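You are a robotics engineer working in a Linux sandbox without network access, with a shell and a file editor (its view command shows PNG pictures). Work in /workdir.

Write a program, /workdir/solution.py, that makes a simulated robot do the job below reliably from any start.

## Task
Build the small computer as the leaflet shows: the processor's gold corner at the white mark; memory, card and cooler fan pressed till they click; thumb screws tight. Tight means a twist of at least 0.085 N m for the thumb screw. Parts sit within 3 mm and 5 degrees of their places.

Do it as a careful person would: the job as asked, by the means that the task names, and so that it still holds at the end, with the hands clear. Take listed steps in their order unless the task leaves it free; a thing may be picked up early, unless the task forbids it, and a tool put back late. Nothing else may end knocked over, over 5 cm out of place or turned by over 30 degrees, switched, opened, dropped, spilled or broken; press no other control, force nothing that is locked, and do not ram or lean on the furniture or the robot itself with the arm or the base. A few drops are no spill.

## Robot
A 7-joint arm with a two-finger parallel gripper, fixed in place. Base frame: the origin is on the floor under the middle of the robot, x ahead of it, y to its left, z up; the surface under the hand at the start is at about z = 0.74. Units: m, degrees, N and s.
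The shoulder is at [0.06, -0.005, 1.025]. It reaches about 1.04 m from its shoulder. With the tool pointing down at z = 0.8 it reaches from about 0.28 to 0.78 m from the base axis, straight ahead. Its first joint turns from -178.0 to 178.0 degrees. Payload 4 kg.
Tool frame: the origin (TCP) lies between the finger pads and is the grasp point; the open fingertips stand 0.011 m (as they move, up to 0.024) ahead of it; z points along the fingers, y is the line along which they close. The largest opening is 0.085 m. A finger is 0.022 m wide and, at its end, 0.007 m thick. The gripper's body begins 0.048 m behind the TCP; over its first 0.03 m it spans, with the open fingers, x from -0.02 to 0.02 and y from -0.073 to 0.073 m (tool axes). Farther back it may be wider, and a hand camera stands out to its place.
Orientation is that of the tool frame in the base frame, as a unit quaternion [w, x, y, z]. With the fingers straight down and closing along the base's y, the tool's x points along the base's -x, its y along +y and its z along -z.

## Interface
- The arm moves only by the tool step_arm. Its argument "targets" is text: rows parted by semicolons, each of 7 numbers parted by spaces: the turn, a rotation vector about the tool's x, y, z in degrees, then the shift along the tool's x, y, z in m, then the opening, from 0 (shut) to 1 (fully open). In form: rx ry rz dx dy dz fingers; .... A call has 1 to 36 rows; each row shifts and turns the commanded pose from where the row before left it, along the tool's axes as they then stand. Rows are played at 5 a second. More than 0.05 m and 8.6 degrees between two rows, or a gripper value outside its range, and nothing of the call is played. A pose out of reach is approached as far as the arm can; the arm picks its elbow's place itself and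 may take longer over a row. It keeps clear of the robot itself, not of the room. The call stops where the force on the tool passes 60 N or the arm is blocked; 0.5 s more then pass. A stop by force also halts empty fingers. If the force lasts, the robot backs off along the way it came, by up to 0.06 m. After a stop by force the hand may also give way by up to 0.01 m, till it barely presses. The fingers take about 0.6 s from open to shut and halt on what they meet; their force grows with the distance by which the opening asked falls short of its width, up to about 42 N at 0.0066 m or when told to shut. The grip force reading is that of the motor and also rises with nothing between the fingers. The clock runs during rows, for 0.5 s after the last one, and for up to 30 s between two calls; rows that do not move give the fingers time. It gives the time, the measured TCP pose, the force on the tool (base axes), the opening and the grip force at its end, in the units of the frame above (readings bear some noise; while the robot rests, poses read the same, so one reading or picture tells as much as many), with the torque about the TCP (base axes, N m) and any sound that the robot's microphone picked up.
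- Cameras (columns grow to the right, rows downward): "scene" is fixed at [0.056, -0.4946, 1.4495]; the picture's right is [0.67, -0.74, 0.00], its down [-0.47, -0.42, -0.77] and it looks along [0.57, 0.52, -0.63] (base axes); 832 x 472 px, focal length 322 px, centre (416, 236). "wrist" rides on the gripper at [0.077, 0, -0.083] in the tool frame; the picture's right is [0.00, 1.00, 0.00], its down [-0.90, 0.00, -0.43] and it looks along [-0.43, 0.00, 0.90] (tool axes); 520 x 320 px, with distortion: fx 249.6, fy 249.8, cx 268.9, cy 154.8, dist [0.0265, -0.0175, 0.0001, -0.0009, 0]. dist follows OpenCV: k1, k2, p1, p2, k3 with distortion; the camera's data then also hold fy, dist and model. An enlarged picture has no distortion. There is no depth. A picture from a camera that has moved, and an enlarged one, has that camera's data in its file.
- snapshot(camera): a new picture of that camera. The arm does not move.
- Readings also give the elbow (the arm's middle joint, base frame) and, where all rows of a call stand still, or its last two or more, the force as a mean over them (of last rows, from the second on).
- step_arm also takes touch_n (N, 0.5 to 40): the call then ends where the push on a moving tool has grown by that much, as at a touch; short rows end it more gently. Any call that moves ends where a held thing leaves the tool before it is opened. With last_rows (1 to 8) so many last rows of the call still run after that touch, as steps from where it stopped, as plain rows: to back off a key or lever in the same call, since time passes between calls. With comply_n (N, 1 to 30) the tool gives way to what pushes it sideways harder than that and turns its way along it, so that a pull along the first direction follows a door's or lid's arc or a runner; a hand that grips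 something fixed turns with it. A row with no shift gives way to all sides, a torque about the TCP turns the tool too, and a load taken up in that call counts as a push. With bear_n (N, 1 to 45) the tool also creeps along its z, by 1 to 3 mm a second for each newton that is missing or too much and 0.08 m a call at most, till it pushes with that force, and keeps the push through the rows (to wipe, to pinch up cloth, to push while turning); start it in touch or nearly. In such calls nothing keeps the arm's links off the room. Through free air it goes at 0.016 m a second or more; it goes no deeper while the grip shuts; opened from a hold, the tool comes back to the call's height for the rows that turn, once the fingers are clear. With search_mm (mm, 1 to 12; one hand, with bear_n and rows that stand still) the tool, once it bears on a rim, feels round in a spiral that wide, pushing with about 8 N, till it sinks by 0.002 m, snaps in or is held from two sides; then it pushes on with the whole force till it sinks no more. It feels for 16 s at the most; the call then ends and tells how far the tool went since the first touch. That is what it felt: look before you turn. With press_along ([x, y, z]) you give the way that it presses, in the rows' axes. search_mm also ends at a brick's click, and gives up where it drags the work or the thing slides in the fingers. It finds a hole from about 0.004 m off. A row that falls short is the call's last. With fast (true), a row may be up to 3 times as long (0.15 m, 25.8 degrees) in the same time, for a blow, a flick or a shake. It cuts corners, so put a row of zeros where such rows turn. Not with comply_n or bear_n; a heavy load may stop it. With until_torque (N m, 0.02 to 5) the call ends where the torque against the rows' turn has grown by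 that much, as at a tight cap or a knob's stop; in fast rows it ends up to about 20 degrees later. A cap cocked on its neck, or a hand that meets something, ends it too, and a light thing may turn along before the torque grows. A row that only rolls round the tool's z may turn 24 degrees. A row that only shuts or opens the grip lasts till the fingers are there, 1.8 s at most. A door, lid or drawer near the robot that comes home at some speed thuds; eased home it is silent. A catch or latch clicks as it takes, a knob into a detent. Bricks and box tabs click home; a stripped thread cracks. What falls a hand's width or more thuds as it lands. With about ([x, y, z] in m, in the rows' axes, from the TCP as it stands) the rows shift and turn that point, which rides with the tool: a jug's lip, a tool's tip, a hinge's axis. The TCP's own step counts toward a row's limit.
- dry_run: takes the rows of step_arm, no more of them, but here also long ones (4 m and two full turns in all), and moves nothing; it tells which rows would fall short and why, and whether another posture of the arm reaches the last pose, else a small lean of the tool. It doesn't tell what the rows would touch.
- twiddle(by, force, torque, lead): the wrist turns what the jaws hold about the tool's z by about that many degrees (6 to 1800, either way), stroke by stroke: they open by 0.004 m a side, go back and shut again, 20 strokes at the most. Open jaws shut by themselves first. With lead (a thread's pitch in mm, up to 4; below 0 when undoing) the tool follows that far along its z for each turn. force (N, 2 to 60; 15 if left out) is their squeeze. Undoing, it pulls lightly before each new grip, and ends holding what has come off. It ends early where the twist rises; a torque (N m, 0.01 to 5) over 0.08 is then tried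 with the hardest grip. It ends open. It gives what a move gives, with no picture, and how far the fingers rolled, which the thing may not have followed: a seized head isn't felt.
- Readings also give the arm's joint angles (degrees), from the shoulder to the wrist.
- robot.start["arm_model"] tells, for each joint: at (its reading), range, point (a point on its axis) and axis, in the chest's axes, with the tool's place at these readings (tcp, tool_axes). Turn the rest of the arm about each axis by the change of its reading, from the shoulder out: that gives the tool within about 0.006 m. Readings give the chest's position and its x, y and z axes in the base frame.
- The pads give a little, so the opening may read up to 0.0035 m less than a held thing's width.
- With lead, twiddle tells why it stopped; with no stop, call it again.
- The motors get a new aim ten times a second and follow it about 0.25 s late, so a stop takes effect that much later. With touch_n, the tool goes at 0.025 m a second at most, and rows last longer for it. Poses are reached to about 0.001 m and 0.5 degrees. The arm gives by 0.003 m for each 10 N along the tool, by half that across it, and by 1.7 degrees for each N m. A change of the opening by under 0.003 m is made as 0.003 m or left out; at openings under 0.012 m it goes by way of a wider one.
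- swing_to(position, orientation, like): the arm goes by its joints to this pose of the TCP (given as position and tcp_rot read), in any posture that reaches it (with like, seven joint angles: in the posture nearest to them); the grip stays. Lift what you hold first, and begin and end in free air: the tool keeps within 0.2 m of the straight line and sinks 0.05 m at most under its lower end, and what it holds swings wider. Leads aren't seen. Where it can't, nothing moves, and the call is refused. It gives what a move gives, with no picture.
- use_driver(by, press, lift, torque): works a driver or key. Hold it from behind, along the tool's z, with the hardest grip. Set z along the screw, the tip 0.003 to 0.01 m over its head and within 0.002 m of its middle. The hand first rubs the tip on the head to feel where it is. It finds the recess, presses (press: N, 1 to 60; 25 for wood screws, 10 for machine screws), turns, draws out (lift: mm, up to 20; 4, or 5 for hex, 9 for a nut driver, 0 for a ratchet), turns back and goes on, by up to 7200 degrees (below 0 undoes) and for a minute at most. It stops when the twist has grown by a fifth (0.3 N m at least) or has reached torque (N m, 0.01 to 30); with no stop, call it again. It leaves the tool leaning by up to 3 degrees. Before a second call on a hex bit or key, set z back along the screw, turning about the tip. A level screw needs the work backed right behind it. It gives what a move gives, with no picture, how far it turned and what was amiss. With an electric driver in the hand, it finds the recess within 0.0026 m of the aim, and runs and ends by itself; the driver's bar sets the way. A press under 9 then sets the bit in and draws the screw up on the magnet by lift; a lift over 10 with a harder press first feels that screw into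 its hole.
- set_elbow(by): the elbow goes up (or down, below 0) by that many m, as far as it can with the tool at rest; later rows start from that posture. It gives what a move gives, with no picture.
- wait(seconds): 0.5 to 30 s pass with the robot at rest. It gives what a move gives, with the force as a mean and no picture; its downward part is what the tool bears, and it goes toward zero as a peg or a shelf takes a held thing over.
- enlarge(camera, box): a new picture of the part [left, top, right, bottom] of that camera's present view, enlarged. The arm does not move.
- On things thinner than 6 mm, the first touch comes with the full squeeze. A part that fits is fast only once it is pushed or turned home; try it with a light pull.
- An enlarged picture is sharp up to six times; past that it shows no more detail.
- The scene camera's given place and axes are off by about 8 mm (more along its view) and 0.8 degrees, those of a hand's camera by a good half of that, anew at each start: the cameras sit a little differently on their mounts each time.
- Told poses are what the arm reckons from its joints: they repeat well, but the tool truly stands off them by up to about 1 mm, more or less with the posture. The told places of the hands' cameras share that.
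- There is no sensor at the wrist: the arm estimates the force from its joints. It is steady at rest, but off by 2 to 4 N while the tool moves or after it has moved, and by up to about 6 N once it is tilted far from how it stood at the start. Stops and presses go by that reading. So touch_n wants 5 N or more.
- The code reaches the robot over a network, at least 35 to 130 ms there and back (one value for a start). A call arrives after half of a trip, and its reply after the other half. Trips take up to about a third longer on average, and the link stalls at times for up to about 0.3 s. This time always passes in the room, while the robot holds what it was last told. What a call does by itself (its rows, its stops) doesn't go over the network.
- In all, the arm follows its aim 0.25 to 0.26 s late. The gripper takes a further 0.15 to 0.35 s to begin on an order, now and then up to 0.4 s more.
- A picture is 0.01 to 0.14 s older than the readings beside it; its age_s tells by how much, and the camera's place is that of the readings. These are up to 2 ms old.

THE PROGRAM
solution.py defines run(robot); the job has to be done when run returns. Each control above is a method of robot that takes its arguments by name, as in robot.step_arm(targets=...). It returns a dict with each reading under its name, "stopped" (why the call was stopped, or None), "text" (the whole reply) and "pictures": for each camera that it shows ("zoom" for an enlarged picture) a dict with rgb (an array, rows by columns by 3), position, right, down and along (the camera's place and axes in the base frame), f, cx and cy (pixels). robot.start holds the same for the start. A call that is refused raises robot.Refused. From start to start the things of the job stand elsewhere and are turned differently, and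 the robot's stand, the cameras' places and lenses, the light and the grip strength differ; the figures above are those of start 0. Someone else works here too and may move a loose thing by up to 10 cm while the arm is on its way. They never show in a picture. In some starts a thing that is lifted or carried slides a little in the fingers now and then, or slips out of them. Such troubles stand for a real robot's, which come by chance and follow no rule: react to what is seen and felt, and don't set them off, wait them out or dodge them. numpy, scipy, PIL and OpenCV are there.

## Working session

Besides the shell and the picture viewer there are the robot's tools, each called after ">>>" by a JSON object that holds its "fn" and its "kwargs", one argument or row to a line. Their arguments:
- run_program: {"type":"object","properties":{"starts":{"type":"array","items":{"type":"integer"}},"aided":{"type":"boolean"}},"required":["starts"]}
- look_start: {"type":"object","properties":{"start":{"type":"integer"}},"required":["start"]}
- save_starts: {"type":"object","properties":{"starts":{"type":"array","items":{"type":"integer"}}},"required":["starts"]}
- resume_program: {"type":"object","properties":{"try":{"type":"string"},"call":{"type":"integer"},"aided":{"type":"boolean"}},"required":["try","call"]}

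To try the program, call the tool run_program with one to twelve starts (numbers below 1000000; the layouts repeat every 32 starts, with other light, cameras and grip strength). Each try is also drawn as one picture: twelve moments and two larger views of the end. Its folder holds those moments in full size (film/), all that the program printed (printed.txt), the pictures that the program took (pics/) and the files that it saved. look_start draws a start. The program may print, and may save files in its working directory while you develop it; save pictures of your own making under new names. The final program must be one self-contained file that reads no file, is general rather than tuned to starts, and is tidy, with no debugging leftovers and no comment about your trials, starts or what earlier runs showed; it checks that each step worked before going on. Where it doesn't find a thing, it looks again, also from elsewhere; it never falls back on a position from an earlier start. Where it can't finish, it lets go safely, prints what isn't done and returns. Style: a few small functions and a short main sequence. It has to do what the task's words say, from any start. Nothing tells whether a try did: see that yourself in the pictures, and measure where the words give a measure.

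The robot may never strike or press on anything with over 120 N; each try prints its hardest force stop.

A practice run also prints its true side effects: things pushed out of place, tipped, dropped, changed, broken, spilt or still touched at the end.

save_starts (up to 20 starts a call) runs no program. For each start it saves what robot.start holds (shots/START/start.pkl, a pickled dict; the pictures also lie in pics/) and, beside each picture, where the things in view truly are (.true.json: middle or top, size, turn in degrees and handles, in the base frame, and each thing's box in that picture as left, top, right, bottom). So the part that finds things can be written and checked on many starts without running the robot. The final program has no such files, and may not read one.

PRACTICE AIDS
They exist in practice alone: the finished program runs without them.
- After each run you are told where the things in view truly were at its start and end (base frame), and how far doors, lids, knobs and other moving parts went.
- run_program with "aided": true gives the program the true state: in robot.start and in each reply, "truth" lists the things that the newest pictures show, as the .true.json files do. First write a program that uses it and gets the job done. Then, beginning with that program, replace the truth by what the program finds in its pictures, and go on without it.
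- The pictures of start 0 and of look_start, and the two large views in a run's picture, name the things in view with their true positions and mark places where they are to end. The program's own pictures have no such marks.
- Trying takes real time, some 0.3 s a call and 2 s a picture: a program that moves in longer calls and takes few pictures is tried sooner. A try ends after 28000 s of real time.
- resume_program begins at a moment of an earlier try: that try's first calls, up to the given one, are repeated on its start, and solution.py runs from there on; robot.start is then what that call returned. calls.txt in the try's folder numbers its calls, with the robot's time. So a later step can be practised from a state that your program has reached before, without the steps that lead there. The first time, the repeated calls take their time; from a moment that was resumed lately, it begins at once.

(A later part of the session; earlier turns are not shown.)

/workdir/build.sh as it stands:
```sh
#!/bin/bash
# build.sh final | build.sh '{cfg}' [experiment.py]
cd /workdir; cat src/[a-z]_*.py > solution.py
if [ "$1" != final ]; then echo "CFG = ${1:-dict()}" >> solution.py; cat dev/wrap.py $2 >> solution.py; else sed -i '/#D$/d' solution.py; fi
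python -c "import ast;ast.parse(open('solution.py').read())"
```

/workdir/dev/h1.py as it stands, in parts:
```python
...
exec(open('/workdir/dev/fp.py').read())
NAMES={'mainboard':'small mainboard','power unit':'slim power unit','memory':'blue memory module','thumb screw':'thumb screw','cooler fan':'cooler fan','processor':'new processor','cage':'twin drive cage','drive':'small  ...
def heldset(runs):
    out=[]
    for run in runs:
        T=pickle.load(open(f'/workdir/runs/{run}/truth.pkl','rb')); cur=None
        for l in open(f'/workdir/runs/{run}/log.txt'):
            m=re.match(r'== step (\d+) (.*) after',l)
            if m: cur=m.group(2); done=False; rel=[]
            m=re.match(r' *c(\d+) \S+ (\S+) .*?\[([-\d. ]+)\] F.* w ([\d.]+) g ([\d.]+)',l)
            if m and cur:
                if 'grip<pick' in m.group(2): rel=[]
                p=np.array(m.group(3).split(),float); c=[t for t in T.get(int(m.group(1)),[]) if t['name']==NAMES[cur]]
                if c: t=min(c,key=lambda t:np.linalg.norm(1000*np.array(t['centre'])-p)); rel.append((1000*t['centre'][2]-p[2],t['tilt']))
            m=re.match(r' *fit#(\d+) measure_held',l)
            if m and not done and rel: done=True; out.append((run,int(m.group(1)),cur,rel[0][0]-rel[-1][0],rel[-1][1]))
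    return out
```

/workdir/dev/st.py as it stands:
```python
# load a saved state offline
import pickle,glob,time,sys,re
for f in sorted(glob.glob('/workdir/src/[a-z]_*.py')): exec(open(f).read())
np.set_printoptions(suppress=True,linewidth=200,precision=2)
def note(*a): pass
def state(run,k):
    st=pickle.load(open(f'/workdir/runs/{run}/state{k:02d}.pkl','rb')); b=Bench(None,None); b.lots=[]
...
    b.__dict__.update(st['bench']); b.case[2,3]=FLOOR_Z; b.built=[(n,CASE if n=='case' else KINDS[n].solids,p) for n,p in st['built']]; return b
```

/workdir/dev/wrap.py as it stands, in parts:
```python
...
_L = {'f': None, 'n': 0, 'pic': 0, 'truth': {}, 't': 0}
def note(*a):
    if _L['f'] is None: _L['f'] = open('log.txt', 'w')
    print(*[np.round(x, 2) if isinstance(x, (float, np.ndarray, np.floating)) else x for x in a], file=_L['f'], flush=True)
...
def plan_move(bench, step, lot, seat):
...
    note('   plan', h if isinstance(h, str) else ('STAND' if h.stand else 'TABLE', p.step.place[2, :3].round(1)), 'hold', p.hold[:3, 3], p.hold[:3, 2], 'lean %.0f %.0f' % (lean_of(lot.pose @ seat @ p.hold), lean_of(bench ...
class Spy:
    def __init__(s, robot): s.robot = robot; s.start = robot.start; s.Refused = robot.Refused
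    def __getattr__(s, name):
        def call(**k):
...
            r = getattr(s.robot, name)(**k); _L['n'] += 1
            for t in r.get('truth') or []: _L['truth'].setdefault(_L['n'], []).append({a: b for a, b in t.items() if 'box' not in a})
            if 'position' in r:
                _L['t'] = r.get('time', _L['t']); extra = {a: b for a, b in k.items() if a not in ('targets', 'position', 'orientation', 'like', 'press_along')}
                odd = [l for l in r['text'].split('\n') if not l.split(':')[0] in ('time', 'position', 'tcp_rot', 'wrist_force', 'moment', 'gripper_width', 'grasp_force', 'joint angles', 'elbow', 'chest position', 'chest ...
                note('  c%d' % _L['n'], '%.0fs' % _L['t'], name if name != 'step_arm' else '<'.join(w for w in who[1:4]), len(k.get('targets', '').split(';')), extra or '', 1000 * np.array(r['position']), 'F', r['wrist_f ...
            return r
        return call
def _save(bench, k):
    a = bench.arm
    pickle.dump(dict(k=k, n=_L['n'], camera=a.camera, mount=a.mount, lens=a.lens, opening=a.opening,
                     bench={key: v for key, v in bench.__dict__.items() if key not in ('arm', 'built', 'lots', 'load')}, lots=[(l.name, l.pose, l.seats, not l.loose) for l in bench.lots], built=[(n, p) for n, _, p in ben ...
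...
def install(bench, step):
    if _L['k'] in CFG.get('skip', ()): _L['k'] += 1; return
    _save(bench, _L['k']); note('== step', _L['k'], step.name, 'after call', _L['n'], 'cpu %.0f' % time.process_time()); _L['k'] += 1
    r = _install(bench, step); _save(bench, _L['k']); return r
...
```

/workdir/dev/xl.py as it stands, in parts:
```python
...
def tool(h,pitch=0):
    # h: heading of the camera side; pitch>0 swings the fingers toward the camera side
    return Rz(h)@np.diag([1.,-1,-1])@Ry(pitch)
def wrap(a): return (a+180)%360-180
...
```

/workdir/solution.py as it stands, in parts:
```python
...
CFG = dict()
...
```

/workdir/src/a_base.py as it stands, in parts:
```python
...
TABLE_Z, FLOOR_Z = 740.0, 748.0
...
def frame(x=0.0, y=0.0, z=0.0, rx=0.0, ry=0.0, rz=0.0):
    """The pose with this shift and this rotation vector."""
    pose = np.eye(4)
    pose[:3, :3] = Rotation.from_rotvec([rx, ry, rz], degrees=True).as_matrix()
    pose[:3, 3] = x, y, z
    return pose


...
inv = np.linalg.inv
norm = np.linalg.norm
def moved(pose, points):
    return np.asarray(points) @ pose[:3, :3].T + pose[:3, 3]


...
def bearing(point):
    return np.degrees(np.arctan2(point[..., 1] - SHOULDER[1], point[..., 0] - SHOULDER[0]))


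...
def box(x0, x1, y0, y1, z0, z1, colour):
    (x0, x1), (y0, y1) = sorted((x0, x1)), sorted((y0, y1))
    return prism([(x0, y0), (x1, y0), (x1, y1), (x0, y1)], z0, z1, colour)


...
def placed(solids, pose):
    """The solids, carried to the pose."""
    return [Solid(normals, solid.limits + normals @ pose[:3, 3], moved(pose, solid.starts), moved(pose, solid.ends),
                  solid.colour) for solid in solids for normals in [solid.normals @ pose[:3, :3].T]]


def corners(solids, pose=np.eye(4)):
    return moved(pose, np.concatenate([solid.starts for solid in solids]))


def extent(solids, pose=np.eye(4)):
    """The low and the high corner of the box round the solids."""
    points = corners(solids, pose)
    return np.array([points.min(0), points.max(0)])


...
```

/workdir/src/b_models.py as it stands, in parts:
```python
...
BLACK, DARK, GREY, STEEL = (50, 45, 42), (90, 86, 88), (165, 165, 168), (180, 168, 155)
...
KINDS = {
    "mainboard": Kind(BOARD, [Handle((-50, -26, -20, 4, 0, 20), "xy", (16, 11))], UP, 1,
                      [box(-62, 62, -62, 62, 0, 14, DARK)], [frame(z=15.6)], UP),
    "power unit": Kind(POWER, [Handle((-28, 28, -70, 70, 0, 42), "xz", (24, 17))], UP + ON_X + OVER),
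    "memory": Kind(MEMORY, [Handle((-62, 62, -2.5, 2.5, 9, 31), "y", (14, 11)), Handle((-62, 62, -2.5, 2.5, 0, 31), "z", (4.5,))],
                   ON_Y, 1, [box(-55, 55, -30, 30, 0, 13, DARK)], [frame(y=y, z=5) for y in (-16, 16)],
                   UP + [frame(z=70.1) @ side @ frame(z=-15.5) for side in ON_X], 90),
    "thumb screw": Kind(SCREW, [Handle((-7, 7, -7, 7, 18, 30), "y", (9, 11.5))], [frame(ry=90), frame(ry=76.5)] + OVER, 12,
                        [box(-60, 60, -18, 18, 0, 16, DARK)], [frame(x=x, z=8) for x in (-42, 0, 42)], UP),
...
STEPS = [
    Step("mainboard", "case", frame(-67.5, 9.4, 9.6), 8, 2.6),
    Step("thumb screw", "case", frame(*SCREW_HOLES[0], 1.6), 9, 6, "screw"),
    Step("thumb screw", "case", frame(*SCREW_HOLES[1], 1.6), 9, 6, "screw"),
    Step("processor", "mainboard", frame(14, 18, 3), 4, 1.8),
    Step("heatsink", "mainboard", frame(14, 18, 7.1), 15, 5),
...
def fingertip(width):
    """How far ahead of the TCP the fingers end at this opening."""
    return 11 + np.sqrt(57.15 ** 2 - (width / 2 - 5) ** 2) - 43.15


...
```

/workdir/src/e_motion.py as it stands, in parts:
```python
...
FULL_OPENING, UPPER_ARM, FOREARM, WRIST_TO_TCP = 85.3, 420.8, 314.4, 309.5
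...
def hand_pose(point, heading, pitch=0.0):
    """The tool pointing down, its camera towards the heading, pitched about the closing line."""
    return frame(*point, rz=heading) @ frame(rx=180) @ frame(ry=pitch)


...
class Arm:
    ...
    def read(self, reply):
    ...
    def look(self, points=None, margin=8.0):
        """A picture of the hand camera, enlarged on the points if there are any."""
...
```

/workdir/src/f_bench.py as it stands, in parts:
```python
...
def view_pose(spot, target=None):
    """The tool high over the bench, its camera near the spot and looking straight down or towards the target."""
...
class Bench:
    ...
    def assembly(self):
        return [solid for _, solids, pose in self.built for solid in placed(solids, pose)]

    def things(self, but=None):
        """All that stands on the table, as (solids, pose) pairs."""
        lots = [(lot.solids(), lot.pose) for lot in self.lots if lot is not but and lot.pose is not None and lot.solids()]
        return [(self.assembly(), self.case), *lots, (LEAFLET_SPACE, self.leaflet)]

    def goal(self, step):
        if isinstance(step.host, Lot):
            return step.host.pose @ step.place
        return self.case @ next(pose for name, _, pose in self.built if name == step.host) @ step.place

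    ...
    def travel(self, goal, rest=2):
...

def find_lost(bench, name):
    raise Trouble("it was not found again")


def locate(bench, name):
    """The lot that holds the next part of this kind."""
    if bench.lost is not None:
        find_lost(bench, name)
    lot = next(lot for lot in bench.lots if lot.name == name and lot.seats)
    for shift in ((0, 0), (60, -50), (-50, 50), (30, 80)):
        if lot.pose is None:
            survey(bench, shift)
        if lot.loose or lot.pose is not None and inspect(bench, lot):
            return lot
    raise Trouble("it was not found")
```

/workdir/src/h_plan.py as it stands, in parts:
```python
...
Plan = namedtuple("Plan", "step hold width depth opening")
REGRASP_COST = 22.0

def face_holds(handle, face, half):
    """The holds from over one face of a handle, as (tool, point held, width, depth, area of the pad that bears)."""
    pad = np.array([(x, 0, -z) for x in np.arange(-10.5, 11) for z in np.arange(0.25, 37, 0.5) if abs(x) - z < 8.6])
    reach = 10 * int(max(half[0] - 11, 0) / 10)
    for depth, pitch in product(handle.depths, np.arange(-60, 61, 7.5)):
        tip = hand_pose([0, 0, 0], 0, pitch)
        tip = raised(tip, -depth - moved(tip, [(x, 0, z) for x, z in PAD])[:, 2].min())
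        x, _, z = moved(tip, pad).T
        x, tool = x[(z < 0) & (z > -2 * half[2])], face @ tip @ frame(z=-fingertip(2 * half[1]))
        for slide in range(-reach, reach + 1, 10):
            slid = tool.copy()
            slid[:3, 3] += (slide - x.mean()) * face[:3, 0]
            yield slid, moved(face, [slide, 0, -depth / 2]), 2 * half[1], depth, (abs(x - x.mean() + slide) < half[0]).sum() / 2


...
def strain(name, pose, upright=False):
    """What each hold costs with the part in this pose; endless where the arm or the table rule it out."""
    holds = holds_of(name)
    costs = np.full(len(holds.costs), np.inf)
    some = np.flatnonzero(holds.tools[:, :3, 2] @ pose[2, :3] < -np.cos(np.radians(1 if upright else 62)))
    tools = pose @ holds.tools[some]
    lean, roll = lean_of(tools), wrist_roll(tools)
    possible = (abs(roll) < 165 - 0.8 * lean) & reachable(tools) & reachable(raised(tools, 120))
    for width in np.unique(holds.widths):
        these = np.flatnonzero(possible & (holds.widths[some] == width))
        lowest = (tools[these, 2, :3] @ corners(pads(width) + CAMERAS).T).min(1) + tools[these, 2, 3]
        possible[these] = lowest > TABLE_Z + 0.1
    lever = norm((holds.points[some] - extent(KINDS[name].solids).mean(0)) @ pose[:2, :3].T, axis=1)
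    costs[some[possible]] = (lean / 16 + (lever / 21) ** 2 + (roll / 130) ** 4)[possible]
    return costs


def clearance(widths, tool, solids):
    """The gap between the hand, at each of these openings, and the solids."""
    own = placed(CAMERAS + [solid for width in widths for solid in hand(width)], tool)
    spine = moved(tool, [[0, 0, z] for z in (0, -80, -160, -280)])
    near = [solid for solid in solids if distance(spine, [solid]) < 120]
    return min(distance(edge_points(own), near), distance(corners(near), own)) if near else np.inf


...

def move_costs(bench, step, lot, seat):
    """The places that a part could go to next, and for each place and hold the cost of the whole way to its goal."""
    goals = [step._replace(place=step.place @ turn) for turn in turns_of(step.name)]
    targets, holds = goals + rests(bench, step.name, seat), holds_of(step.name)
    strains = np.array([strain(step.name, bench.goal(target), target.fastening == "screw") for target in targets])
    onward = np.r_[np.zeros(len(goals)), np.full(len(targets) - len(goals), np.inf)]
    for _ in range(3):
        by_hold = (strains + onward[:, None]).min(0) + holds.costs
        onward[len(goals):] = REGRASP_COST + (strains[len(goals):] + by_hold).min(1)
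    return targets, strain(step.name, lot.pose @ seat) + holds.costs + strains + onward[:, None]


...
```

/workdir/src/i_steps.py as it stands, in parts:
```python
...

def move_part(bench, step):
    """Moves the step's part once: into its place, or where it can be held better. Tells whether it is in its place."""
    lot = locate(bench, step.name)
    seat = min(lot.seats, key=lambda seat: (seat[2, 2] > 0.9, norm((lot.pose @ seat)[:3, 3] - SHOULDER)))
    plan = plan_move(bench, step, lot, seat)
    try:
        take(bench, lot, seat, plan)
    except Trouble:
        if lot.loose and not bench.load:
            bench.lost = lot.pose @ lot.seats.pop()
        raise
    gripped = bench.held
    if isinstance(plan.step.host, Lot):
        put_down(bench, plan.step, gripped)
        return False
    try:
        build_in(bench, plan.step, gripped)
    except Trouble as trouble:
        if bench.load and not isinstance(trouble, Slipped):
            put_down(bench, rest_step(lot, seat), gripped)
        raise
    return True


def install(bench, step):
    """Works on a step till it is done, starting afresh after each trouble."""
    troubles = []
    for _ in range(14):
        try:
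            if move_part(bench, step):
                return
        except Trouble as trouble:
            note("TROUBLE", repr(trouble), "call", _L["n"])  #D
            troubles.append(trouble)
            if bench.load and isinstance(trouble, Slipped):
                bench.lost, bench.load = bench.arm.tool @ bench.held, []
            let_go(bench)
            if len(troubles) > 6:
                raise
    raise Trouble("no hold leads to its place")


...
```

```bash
s=s.replace("def fit(pictures, solids, pose, spread, around=()):","def fit(pictures, solids, pose, spread, around=(), pivot=None):").replace("_fit(pictures, solids, pose, spread, around)","_fit(pictures, solids, pose, spread, around, pivot)")
s=s.replace("if who not in ('survey', 'confirm'):","if who not in ('survey', 'confirm', 'sight_pads', 'judge', 'settle'):")
s=s.replace("""_pg = plan_grip
def plan_grip(*a):
    t = time.process_time(); p = _pg(*a); note('   plan', pose_terms(p.hold), p[1:], 'cpu %.1f' % (time.process_time() - t)); return p""",
"""_pg = plan_move
def plan_move(bench, step, lot, seat):
    t = time.process_time(); p = _pg(bench, step, lot, seat); h = p.step.host
    note('   plan', h if isinstance(h, str) else ('STAND' if h.stand else 'TABLE', p.step.place[2, :3].round(1)), 'hold', p.hold[:3, 3], p.hold[:3, 2], 'lean %.0f %.0f' % (lean_of(lot.pose @ seat @ p.hold), lean_of(bench.goal(p.step) @ p.hold)), np.array(p[2:]), 'cpu %.1f' % (time.process_time() - t)); return p""")
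s=s.replace("            if 'heard' in r['text']: note('KEYS', list(r))\n","")
s=s.replace("who = [f.function for f in _insp.stack()[1:6]]","who = [f.function for f in _insp.stack(0)[2:8]]")
s=s.replace("_insp.stack()[","_insp.stack(0)[")
s=s.replace("lots=[(l.name, l.pose, l.seats, bool(l.stand)) for l in bench.lots]","lots=[(l.name, l.pose, l.seats, not l.loose) for l in bench.lots]")
s=s.replace("if key not in ('arm', 'built', 'lots')}","if key not in ('arm', 'built', 'lots', 'load')}")
s=s.replace("for n, p, seats, stand in st['lots']: l = Lot(n); l.pose, l.seats, l.stand = p, seats, l.stand if stand else []; bench.lots.append(l)",
 "for n, p, seats, kit in st['lots']: l = Lot(n, p, None if kit or 'lost' not in st['bench'] else seats); l.seats = seats; bench.lots.append(l)")
s=s.replace("bench.__dict__.update(st['bench']); bench.built","bench.__dict__.update(st['bench']); bench.case[2, 3] = FLOOR_Z; bench.built")
s=s.replace("step.kind","step.name")
open(p,'w').write(s)
p='/workdir/dev/st.py'; s=open(p).read()
s=s.replace("for n,p,seats,stand in st['lots']: l=Lot(n); l.pose,l.seats=p,seats; l.stand=l.stand if stand else []; b.lots.append(l)","for n,p,seats,kit in st['lots']: l=Lot(n,p,None if kit or 'lost' not in st['bench'] else seats); l.seats=seats; b.lots.append(l)")
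s=s.replace("b.__dict__.update(st['bench']);","b.__dict__.update(st['bench']); b.case[2,3]=FLOOR_Z;")
open(p,'w').write(s)
EOF
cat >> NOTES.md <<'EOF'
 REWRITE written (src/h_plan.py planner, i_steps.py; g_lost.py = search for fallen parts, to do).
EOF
cat > tmp/p1.py <<'EOF'
exec(open('/workdir/dev/st.py').read())
for n in KINDS:
    t=time.time(); h=holds_of(n); print(n,len(h.costs),'%.1f..%.1f'%(h.costs.min(),h.costs.max()),np.unique(h.widths.round(2)),'%.1fs'%(time.time()-t))
def show(b,k):
    step=STEPS[k]; lot=next(l for l in b.lots if l.name==step.name and l.seats); seat=min(lot.seats,key=lambda s:norm((lot.pose@s)[:3,3]-SHOULDER)); t=time.time()
    try: p=plan_move(b,step,lot,seat)
    except Trouble as e: return 'NONE'
    h=p.step.host
    return '%s:%s l%.0f/%.0f d%.0f w%.0f o%.0f %.1fs'%(step.name[:5],'' if isinstance(h,str) else 'STAND' if h.stand else 'TABLE',lean_of(lot.pose@seat@p.hold),lean_of(b.goal(p.step)@p.hold),p.depth,p.width,p.opening,time.time()-t)
for s in (3,13):
    print(s,' | '.join(show(state('024_start%d'%s,k),k) for k in range(15) if glob.glob('/workdir/runs/024_start%d/state%02d.pkl'%(s,k))))
EOF
python tmp/p1.py 2>&1 | cut -c1-900
```

```text
mainboard 146 4.3..8.4 [24.] 1.1s
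power unit 3808 3.2..6.5 [42. 56.] 0.2s
memory 2448 4.6..18.9 [ 5. 31.] 0.1s
thumb screw 3264 6.3..8.6 [14.] 0.1s
cooler fan 2720 5.2..8.4 [15. 50.] 0.1s
processor 78 10.3..31.4 [30.8] 0.0s
cage 3264 3.3..7.0 [42. 46.] 0.2s
drive 3808 3.9..9.8 [ 9.4 70. ] 0.2s
card 950 4.4..29.2 [ 1.5 15.  20.  48. ] 0.5s
heatsink 1608 4.3..8.7 [28. 54.] 0.2s
case fan 1904 3.6..10.4 [15. 60.] 0.2s
3 mainb: l0/0 d16 w24 o36 0.0s | thumb: l0/0 d12 w14 o26 0.2s | thumb: l0/0 d12 w14 o26 0.1s | proce: l0/0 d3 w31 o43 0.1s | heats: l0/0 d16 w54 o66 0.1s | coole: l0/0 d11 w50 o62 0.1s | card: l2/0 d15 w2 o14 0.1s | memor: l0/0 d11 w5 o17 0.4s | memor: l0/0 d14 w5 o17 6.2s | power: l8/7 d24 w56 o68 0.7s | cage: l0/0 d22 w42 o54 0.2s | thumb: l0/0 d12 w14 o26 0.1s | case : l0/0 d20 w15 o27 0.2s | drive: l30/30 d18 w9 o14 0.3s | drive: l60/60 d7 w9 o21 1.6s
13 mainb: l0/0 d16 w24 o36 0.0s | thumb: l0/0 d12 w14 o26 0.1s | thumb: l0/0 d12 w14 o26 0.1s | proce: l0/0 d3 w31 o43 0.1s | heats: l0/0 d16 w54 o66 0.1s | coole: l0/0 d11 w50 o62 0.1s | card: l2/0 d15 w2 o14 0.1s | memor: l0/0 d14 w5 o17 0.1s | memor: l0/0 d14 w5 o17 4.2s | power: l0/0 d24 w56 o68 0.1s | cage: l0/0 d22 w42 o54 0.1s | thumb: l0/0 d12 w14 o26 0.1s | case : l38/38 d20 w60 o72 1.0s | drive: l0/0 d13 w9 o21 0.3s | drive: l7/7 d7 w9 o21 1.4s
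```

```bash
cd /workdir && cat > tmp/p2.py <<'EOF'
exec(open('/workdir/dev/st.py').read())
for k in (1,2,11):
    b=state('024_start8',k); g=b.goal(STEPS[k]); S=placed(b.assembly(),b.case)
    print(k,[[round(min(clearance((w,),g@hand_pose([0,0,30-d],h)@frame(z=-fingertip(14)),S) for h in range(0,360,15)),1) for w in (14,22)] for d in (9,11.5,13)])
EOF
python tmp/p2.py
```

```text
1 [[np.float64(2.1), np.float64(0.4)], [np.float64(1.9), np.float64(-1.1)], [np.float64(1.1), np.float64(-1.2)]]
2 [[np.float64(4.0), np.float64(2.1)], [np.float64(3.2), np.float64(1.8)], [np.float64(2.2), np.float64(1.5)]]
11 [[np.float64(-3.1), np.float64(-6.3)], [np.float64(-4.0), np.float64(-6.9)], [np.float64(-4.5), np.float64(-7.2)]]
```

```bash
cd /workdir && for s in 8 9 3; do echo "-- $s"; grep -h -e twiddle -e "== step \(1\|2\|11\) " runs/024_start$s/log.txt | sed -e "s/{'by'.*1.0}//" -e 's/joints allow.*\]\( \|$\)|//' -e 's/ F \[[^]]*\]//' | cut -c1-260; done; python - <<'EOF'
exec(open('/workdir/dev/st.py').read())
b=state('024_start8',11); g=b.goal(STEPS[11]); S=placed(b.assembly(),b.case)
for w in (14,22): print(w,[(h,round(float(clearance((w,),g@hand_pose([0,0,21],h)@frame(z=-fingertip(14)),S)),1)) for h in range(0,181,15)])
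EOF
```

```text
-- 8
== step 1 thumb screw after call 77 cpu 22
  c106 220s twiddle 1  [352.7 425.8 799.8] M [0.29, 0.04, -0.1] w 21.3 g 0.1 j3,7 [41.3, -168.6]  mean force: [-0.17, -2.12, -1.11] | fingers rolled: 910.0 | strokes: 6
  c107 290s twiddle 1  [353.2 425.9 797.9] M [0.38, 0.17, 0.09] w 21.3 g 0.1 j3,7 [39.9, -168.7]  mean force: [0.32, -2.23, -1.13] | fingers rolled: 900.0 | strokes: 6
  c108 338s twiddle 1  [353.3 426.  797.2] M [0.05, 0.14, 0.04] w 21.3 g 0.1 j3,7 [-1.8, -39.8] STOP the twist at the wrist rose to the torque asked for mean force: [0.49, -1.11, -2.51] | fingers rolled: 373.0 | strokes: 5 | stopped: the twist at the wrist ros
== step 2 thumb screw after call 115 cpu 25
  c139 440s twiddle 1  [547.1 403.3 799. ] M [0.21, 0.05, 0.14] w 21.6 g 0.0 j3,7 [35.5, -166.0]  mean force: [0.31, -1.83, -1.44] | fingers rolled: 910.0 | strokes: 6
  c140 510s twiddle 1  [547.6 403.6 798.7] M [0.19, 0.19, 0.11] w 21.3 g 0.1 j3,7 [31.7, -157.9]  mean force: [0.4, -1.61, -0.83] | fingers rolled: 890.0 | strokes: 6
  c141 557s twiddle 1  [548.  403.7 798.8] M [0.15, -0.11, -0.02] w 20.4 g 0.0 j3,7 [-4.5, -14.6] STOP the twist at the wrist rose to the torque asked for mean force: [-1.89, -1.28, -1.45] | fingers rolled: 373.0 | strokes: 5 | stopped: the twist at the wrist 
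== step 11 thumb screw after call 462 cpu 112
  c491 1213s twiddle 1  [512.7 306.1 798.7] M [0.32, -0.17, 0.09] w 21.6 g 0.1 j3,7 [42.1, -170.3]  mean force: [-2.23, -2.21, -0.6] | fingers rolled: 930.0 | strokes: 6
  c492 1284s twiddle 1  [513.1 306.3 798.3] M [0.03, -0.12, 0.0] w 21.3 g 0.0 j3,7 [43.1, -170.3]  mean force: [-1.56, -0.72, -0.64] | fingers rolled: 900.0 | strokes: 6
  c493 1322s twiddle 1  [512.5 305.7 798.5] M [0.1, -0.01, 0.0] w 20.4 g 0.1 j3,7 [24.5, -105.9] STOP the twist at the wrist rose to the torque asked for mean force: [-0.8, -1.14, -1.26] | fingers rolled: 322.0 | strokes: 4 | stopped: the twist at the wrist ro
-- 9
== step 1 thumb screw after call 74 cpu 22
  c99 213s twiddle 1  [282.2 497.7 798.8] M [-0.32, 0.15, 0.16] w 21.7 g 0.0 j3,7 [37.4, -173.5]  mean force: [0.05, 1.13, 2.17] | fingers rolled: 930.0 | strokes: 6
  c100 284s twiddle 1  [281.9 497.5 797.4] M [-0.1, 0.38, 0.2] w 21.3 g 0.0 j3,7 [38.0, -173.4]  mean force: [1.84, 0.42, 1.62] | fingers rolled: 900.0 | strokes: 6
  c101 322s twiddle 1  [281.9 497.3 797. ] M [0.05, -0.1, 0.04] w 20.3 g 0.0 j3,7 [20.0, -113.9] STOP the twist at the wrist rose to the torque asked for mean force: [0.27, -0.87, -0.44] | fingers rolled: 322.0 | strokes: 4 | stopped: the twist at the wrist ro
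== step 2 thumb screw after call 108 cpu 26
  c135 430s twiddle 1  [476.3 474.6 799.1] M [0.09, 0.1, 0.22] w 21.3 g 0.1 j3,7 [33.2, -166.1]  mean force: [0.83, -0.59, 1.72] | fingers rolled: 900.0 | strokes: 6
  c136 500s twiddle 1  [475.9 474.1 797.8] M [-0.06, -0.18, 0.22] w 21.3 g 0.1 j3,7 [30.4, -157.6]  mean force: [-0.72, 0.59, 2.38] | fingers rolled: 890.0 | strokes: 6
  c137 547s twiddle 1  [476.7 474.8 797.4] M [-0.3, -0.01, 0.08] w 20.3 g 0.0 j3,7 [-7.0, -13.3] STOP the twist at the wrist rose to the torque asked for mean force: [-1.16, 1.37, 2.07] | fingers rolled: 373.0 | strokes: 5 | stopped: the twist at the wrist ros
== step 11 thumb screw after call 499 cpu 85
  c528 1232s twiddle 1  [441.8 377.6 797.4] M [0.14, 0.32, 0.15] w 21.3 g 0.1 j3,7 [42.3, -169.8]  mean force: [1.22, -2.02, 2.5] | stops so far: 1, the hardest at 60 N | fingers rolled: 920.0 | strokes: 6
  c529 1302s twiddle 1  [441.5 377.7 797.2] M [-0.03, 0.19, 0.17] w 21.3 g 0.1 j3,7 [43.0, -170.7]  mean force: [-0.6, 0.05, 2.11] | stops so far: 1, the hardest at 60 N | fingers rolled: 900.0 | strokes: 6
  c530 1340s twiddle 1  [441.2 377.5 796.9] M [-0.28, 0.22, -0.04] w 21.3 g 0.0 j3,7 [23.3, -105.2] STOP the twist at the wrist rose to the torque asked for mean force: [0.82, 0.19, 1.79] | stops so far: 1, the hardest at 60 N | fingers rolled: 322.0 | strokes
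-- 3
== step 1 thumb screw after call 76 cpu 22
  c105 225s twiddle 1  [281.7 427.2 798.1] M [-0.1, -0.15, 0.03] w 21.2 g 0.0 j3,7 [41.4, -174.9]  mean force: [0.0, 0.28, -0.98] | fingers rolled: 910.0 | strokes: 6
  c106 295s twiddle 1  [281.  427.2 796.2] M [-0.2, 0.18, -0.01] w 21.2 g 0.1 j3,7 [43.7, -175.3]  mean force: [1.05, 1.51, -0.87] | fingers rolled: 900.0 | strokes: 6
  c107 342s twiddle 1  [281.8 427.8 794.7] M [-0.22, 0.02, -0.03] w 21.2 g 0.1 j3,7 [-1.8, -42.0] STOP the twist at the wrist rose to the torque asked for mean force: [0.25, 1.09, -1.19] | fingers rolled: 361.0 | strokes: 5 | stopped: the twist at the wrist ro
== step 2 thumb screw after call 114 cpu 25
  c137 445s twiddle 1  [476.  404.4 796.9] M [-0.09, -0.15, 0.14] w 21.2 g 0.1 j3,7 [39.8, -164.8]  mean force: [-0.09, 0.5, -1.09] | fingers rolled: 910.0 | strokes: 6
  c138 515s twiddle 1  [476.2 404.4 793.7] M [0.13, -0.18, 0.0] w 21.2 g 0.0 j3,7 [38.1, -165.2]  mean force: [-0.22, 0.18, -0.42] | fingers rolled: 900.0 | strokes: 6
  c139 563s twiddle 1  [475.4 403.5 793. ] M [-0.17, 0.02, 0.11] w 21.2 g 0.0 j3,7 [-5.7, -17.1] STOP the twist at the wrist rose to the torque asked for mean force: [-0.44, 0.38, 0.23] | fingers rolled: 361.0 | strokes: 5 | stopped: the twist at the wrist ros
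== step 11 thumb screw after call 473 cpu 101
  c497 1249s twiddle 1  [441.2 308.5 797. ] M [0.33, -0.02, -0.05] w 21.2 g 0.0 j3,7 [49.5, -166.9]  mean force: [1.9, -2.23, 0.32] | stops so far: 1, the hardest at 60 N | fingers rolled: 930.0 | strokes: 6
  c498 1320s twiddle 1  [442.1 307.2 795.9] M [0.07, -0.11, 0.09] w 21.2 g 0.1 j3,7 [46.6, -169.1]  mean force: [-0.47, -0.72, 0.32] | stops so far: 1, the hardest at 60 N | fingers rolled: 900.0 | strokes: 6
  c499 1358s twiddle 1  [441.4 306.8 795.9] M [0.07, 0.0, -0.05] w 21.2 g 0.1 j3,7 [27.4, -108.8] STOP the twist at the wrist rose to the torque asked for mean force: [0.44, 0.35, -1.05] | stops so far: 1, the hardest at 60 N | fingers rolled: 322.0 | strokes:
14 [(0, -3.1), (15, -2.8), (30, -1.9), (45, -0.7), (60, 3.2), (75, 7.0), (90, 7.0), (105, 7.0), (120, 2.9), (135, -0.9), (150, -1.4), (165, -3.0), (180, -3.1)]
22 [(0, -4.4), (15, -6.0), (30, -1.9), (45, -1.5), (60, 2.8), (75, 7.3), (90, 7.3), (105, 7.3), (120, 2.6), (135, -2.1), (150, -1.8), (165, -6.3), (180, -4.4)]
```

```bash
cd /workdir && python - <<'EOF'
def sub(path, old, new, count=1):
    s = open(path).read(); assert old in s, (path, old[:60]); open(path, 'w').write(s.replace(old, new, count))
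H='src/h_plan.py'
sub(H,"    for depth, pitch in product(handle.depths, np.arange(-60, 61, 7.5)):\n",
      "    for depth, pitch in product([depth for depth in handle.depths if depth <= max(2 * half[2], 6)], np.arange(-60, 61, 7.5)):\n")
sub('src/b_models.py','"y", (9, 11.5))','"y", (9, 12.5))')
sub(H,"(lean / 16 + (lever","(lean / 16 + 1.5 * (lean / 45) ** 4 + (lever")
sub(H,"REGRASP_COST = 22.0","REGRASP_COST = 12.0")
sub(H,"def move_costs(bench, step, lot, seat):","def move_costs(bench, step, lot, seat, moves):")
sub(H,"= REGRASP_COST + (strains","= REGRASP_COST * (1 + moves) + (strains")
sub(H,"def plan_move(bench, step, lot, seat):","def plan_move(bench, step, lot, seat, moves):")
sub(H,"move_costs(bench, step, lot, seat)\n","move_costs(bench, step, lot, seat, moves)\n")
I='src/i_steps.py'
sub(I,"def move_part(bench, step):","def move_part(bench, step, moves):")
sub(I,"plan_move(bench, step, lot, seat)","plan_move(bench, step, lot, seat, moves)")
sub(I,"    for _ in range(14):\n        try:\n            if move_part(bench, step):","    for attempt in range(14):\n        try:\n            if move_part(bench, step, attempt - len(troubles)):")
sub('dev/wrap.py',"def plan_move(bench, step, lot, seat):","def plan_move(bench, step, lot, seat, moves):")
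sub('dev/wrap.py',"_pg(bench, step, lot, seat)","_pg(bench, step, lot, seat, moves)")
F='src/f_bench.py'; s=open(F).read(); k=s.index("def find_lost"); open(F,'w').write(s[:k]); tail=s[s.index("def locate("):]
open('src/g_lost.py','w').write('''# ---------------------------------------------------------------- finding a part that fell

def look_round(bench, point, radius):
    """Pictures of the space round a point from several sides."""
    arm, pictures = bench.arm, []
    here = frame(*point[:2], TABLE_Z, rz=bearing(point))
    arm.opening = FULL_OPENING
    for offset in ((0, -170, 0), (-130, 0, 0), (0, 170, 0), (70, 0, 0)):
        spot = np.clip(moved(inv(bench.case) @ here, offset), [-420, -230, -8], [520, 100, -8])
        bench.travel(view_pose(moved(bench.case, spot), here[:3, 3]), rest=3)
        pictures.append(arm.look(corners([box(-radius, radius, -radius, radius, 0, 50, GREY)], here), 0))
        _extra(bench)  #D
    return pictures


def find_lost(bench, name):
    pictures = look_round(bench, extent(KINDS[name].solids, bench.lost).mean(0), 140)
    _dump(bench, name, pictures)  #D
    raise SystemError("it was not found again")


'''+tail)
s=open('dev/wrap.py').read()
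s=s.replace("class Spy:",'''NAMES={'mainboard':'small mainboard','power unit':'slim power unit','memory':'blue memory module','thumb screw':'thumb screw','cooler fan':'cooler fan','processor':'new processor','cage':'twin drive cage','drive':'small hard drive','card':'network card','heatsink':'small heatsink','case fan':'white case fan'}
def _pk(p):
    d = dict(p.__dict__); d['rgb'] = p.rgb.astype(np.uint8); d['blockers'] = [([tuple(s) for s in S], w) for S, w in p.blockers]; return d
def _true(name, near):
    for n in sorted(_L['truth'], reverse=True)[:6]:
        c = [t for t in _L['truth'][n] if t['name'] == NAMES[name]]
        if c: return sorted(c, key=lambda t: (t['tilt'] < 5 and any(norm(1000 * np.array(t['centre']) - q) < 6 for q in _L.get('known', ())), norm(1000 * np.array(t['centre'][:2]) - near[:2])))[0]
def _extra(bench):
    if not CFG.get('extra'): return
    name = _L['name']; _L['known'] = [extent(KINDS[name].solids, l.pose @ s).mean(0) for l in bench.lots if l.name == name and l.pose is not None for s in l.seats]
    t = _true(name, bench.lost[:3, 3])
    if t is None: return
    r = norm(np.ptp(extent(KINDS[name].solids), axis=0)) / 2 + 15
    _L.setdefault('near', []).append(_pk(bench.arm.look(corners([box(-r, r, -r, r, -20, 20, GREY)], frame(*1000 * np.array(t['centre']))), 0)))
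def _dump(bench, name, pictures):
    _L['dump'] = _L.get('dump', 0) + 1; t = _true(name, bench.lost[:3, 3]); note('   DUMP', _L['dump'], name, t and (t['centre'], t['tilt']))
    pickle.dump(dict(name=name, lost=bench.lost, wide=[_pk(p) for p in pictures], near=_L.pop('near', []), truth=t, case=bench.case, things=[([tuple(s) for s in S], w) for S, w in bench.things()]), open('lost%02d.pkl' % _L['dump'], 'wb'))
class Spy:''')
s=s.replace("_save(bench, _L['k']); note('== step'","_L['name'] = step.name; _save(bench, _L['k']); note('== step'")
open('dev/wrap.py','w').write(s)
EOF
grep NAMES= dev/h1.py | cut -c190-400
cat > dev/e6.py <<'EOF'
# on a failure skip the step and what depends on it
_inst6 = install
_lost = set()
def install(bench, step):
    if step.host in _lost or (step.name == 'thumb screw' and (('mainboard' in _lost and _L['k'] < 3) or ('cage' in _lost and _L['k'] > 3))):
        _lost.add(step.name); _L['k'] += 1; return
    try: _inst6(bench, step)
    except (Trouble, SystemError) as t:
        note('LOST', step.name, repr(t), 'call', _L['n']); print('LOST', _L['k'] - 1, step.name, t)
        if step.name != 'thumb screw': _lost.add(step.name)
        bench.lost = None; bench.lots = [l for l in bench.lots if not l.loose]
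EOF
cat > dev/lg.sh <<'EOF'
#!/bin/bash
# short view of a log: lg.sh RUN from-step [width]
sed -e 's/mean force: \[[^]]*\] *|* *//' -e 's/joints allow a turn about the tool.s z of: \[[^]]*\]//g' -e 's/j3,7 \[[^]]*\]//' -e 's/the force on the tool changed by as much as was asked; the commanded pose now lies on the row.s line, as far along as the tool got/TOUCH/g' -e 's/| stopped in.*//' -e 's/ M \[[^]]*\]//' -e 's/ cpu [0-9.]*$//' -e "s/<install//g;s/<move_part//;s/<build_in//" -e 's/-0\. /0 /g;s/-0\.\]/0]/g' -e 's/  */ /g' runs/$1/log.txt | sed -n "/== step ${2:-0} /,\$p" | sed '/^Traceback/,/^[A-Za-z]*: /{/^[A-Za-z]*: /!d}' | grep -v -e 'go<move<.*[^P] *$' -e 'go<travel.*[^P] *$' -e 'sight_pads' -e 'shift<release' -e 'fit.* survey' -e 'fit.* confirm' -e 'fit.* check d' -e 'fit.* measure_held' | cut -c1-${3:-200}
EOF
./build.sh 'dict(extra=1)' dev/e6.py
```

```text
win drive cage','drive':'small hard drive','card':'network card','heatsink':'small heatsink','case fan':'white case fan'}
```

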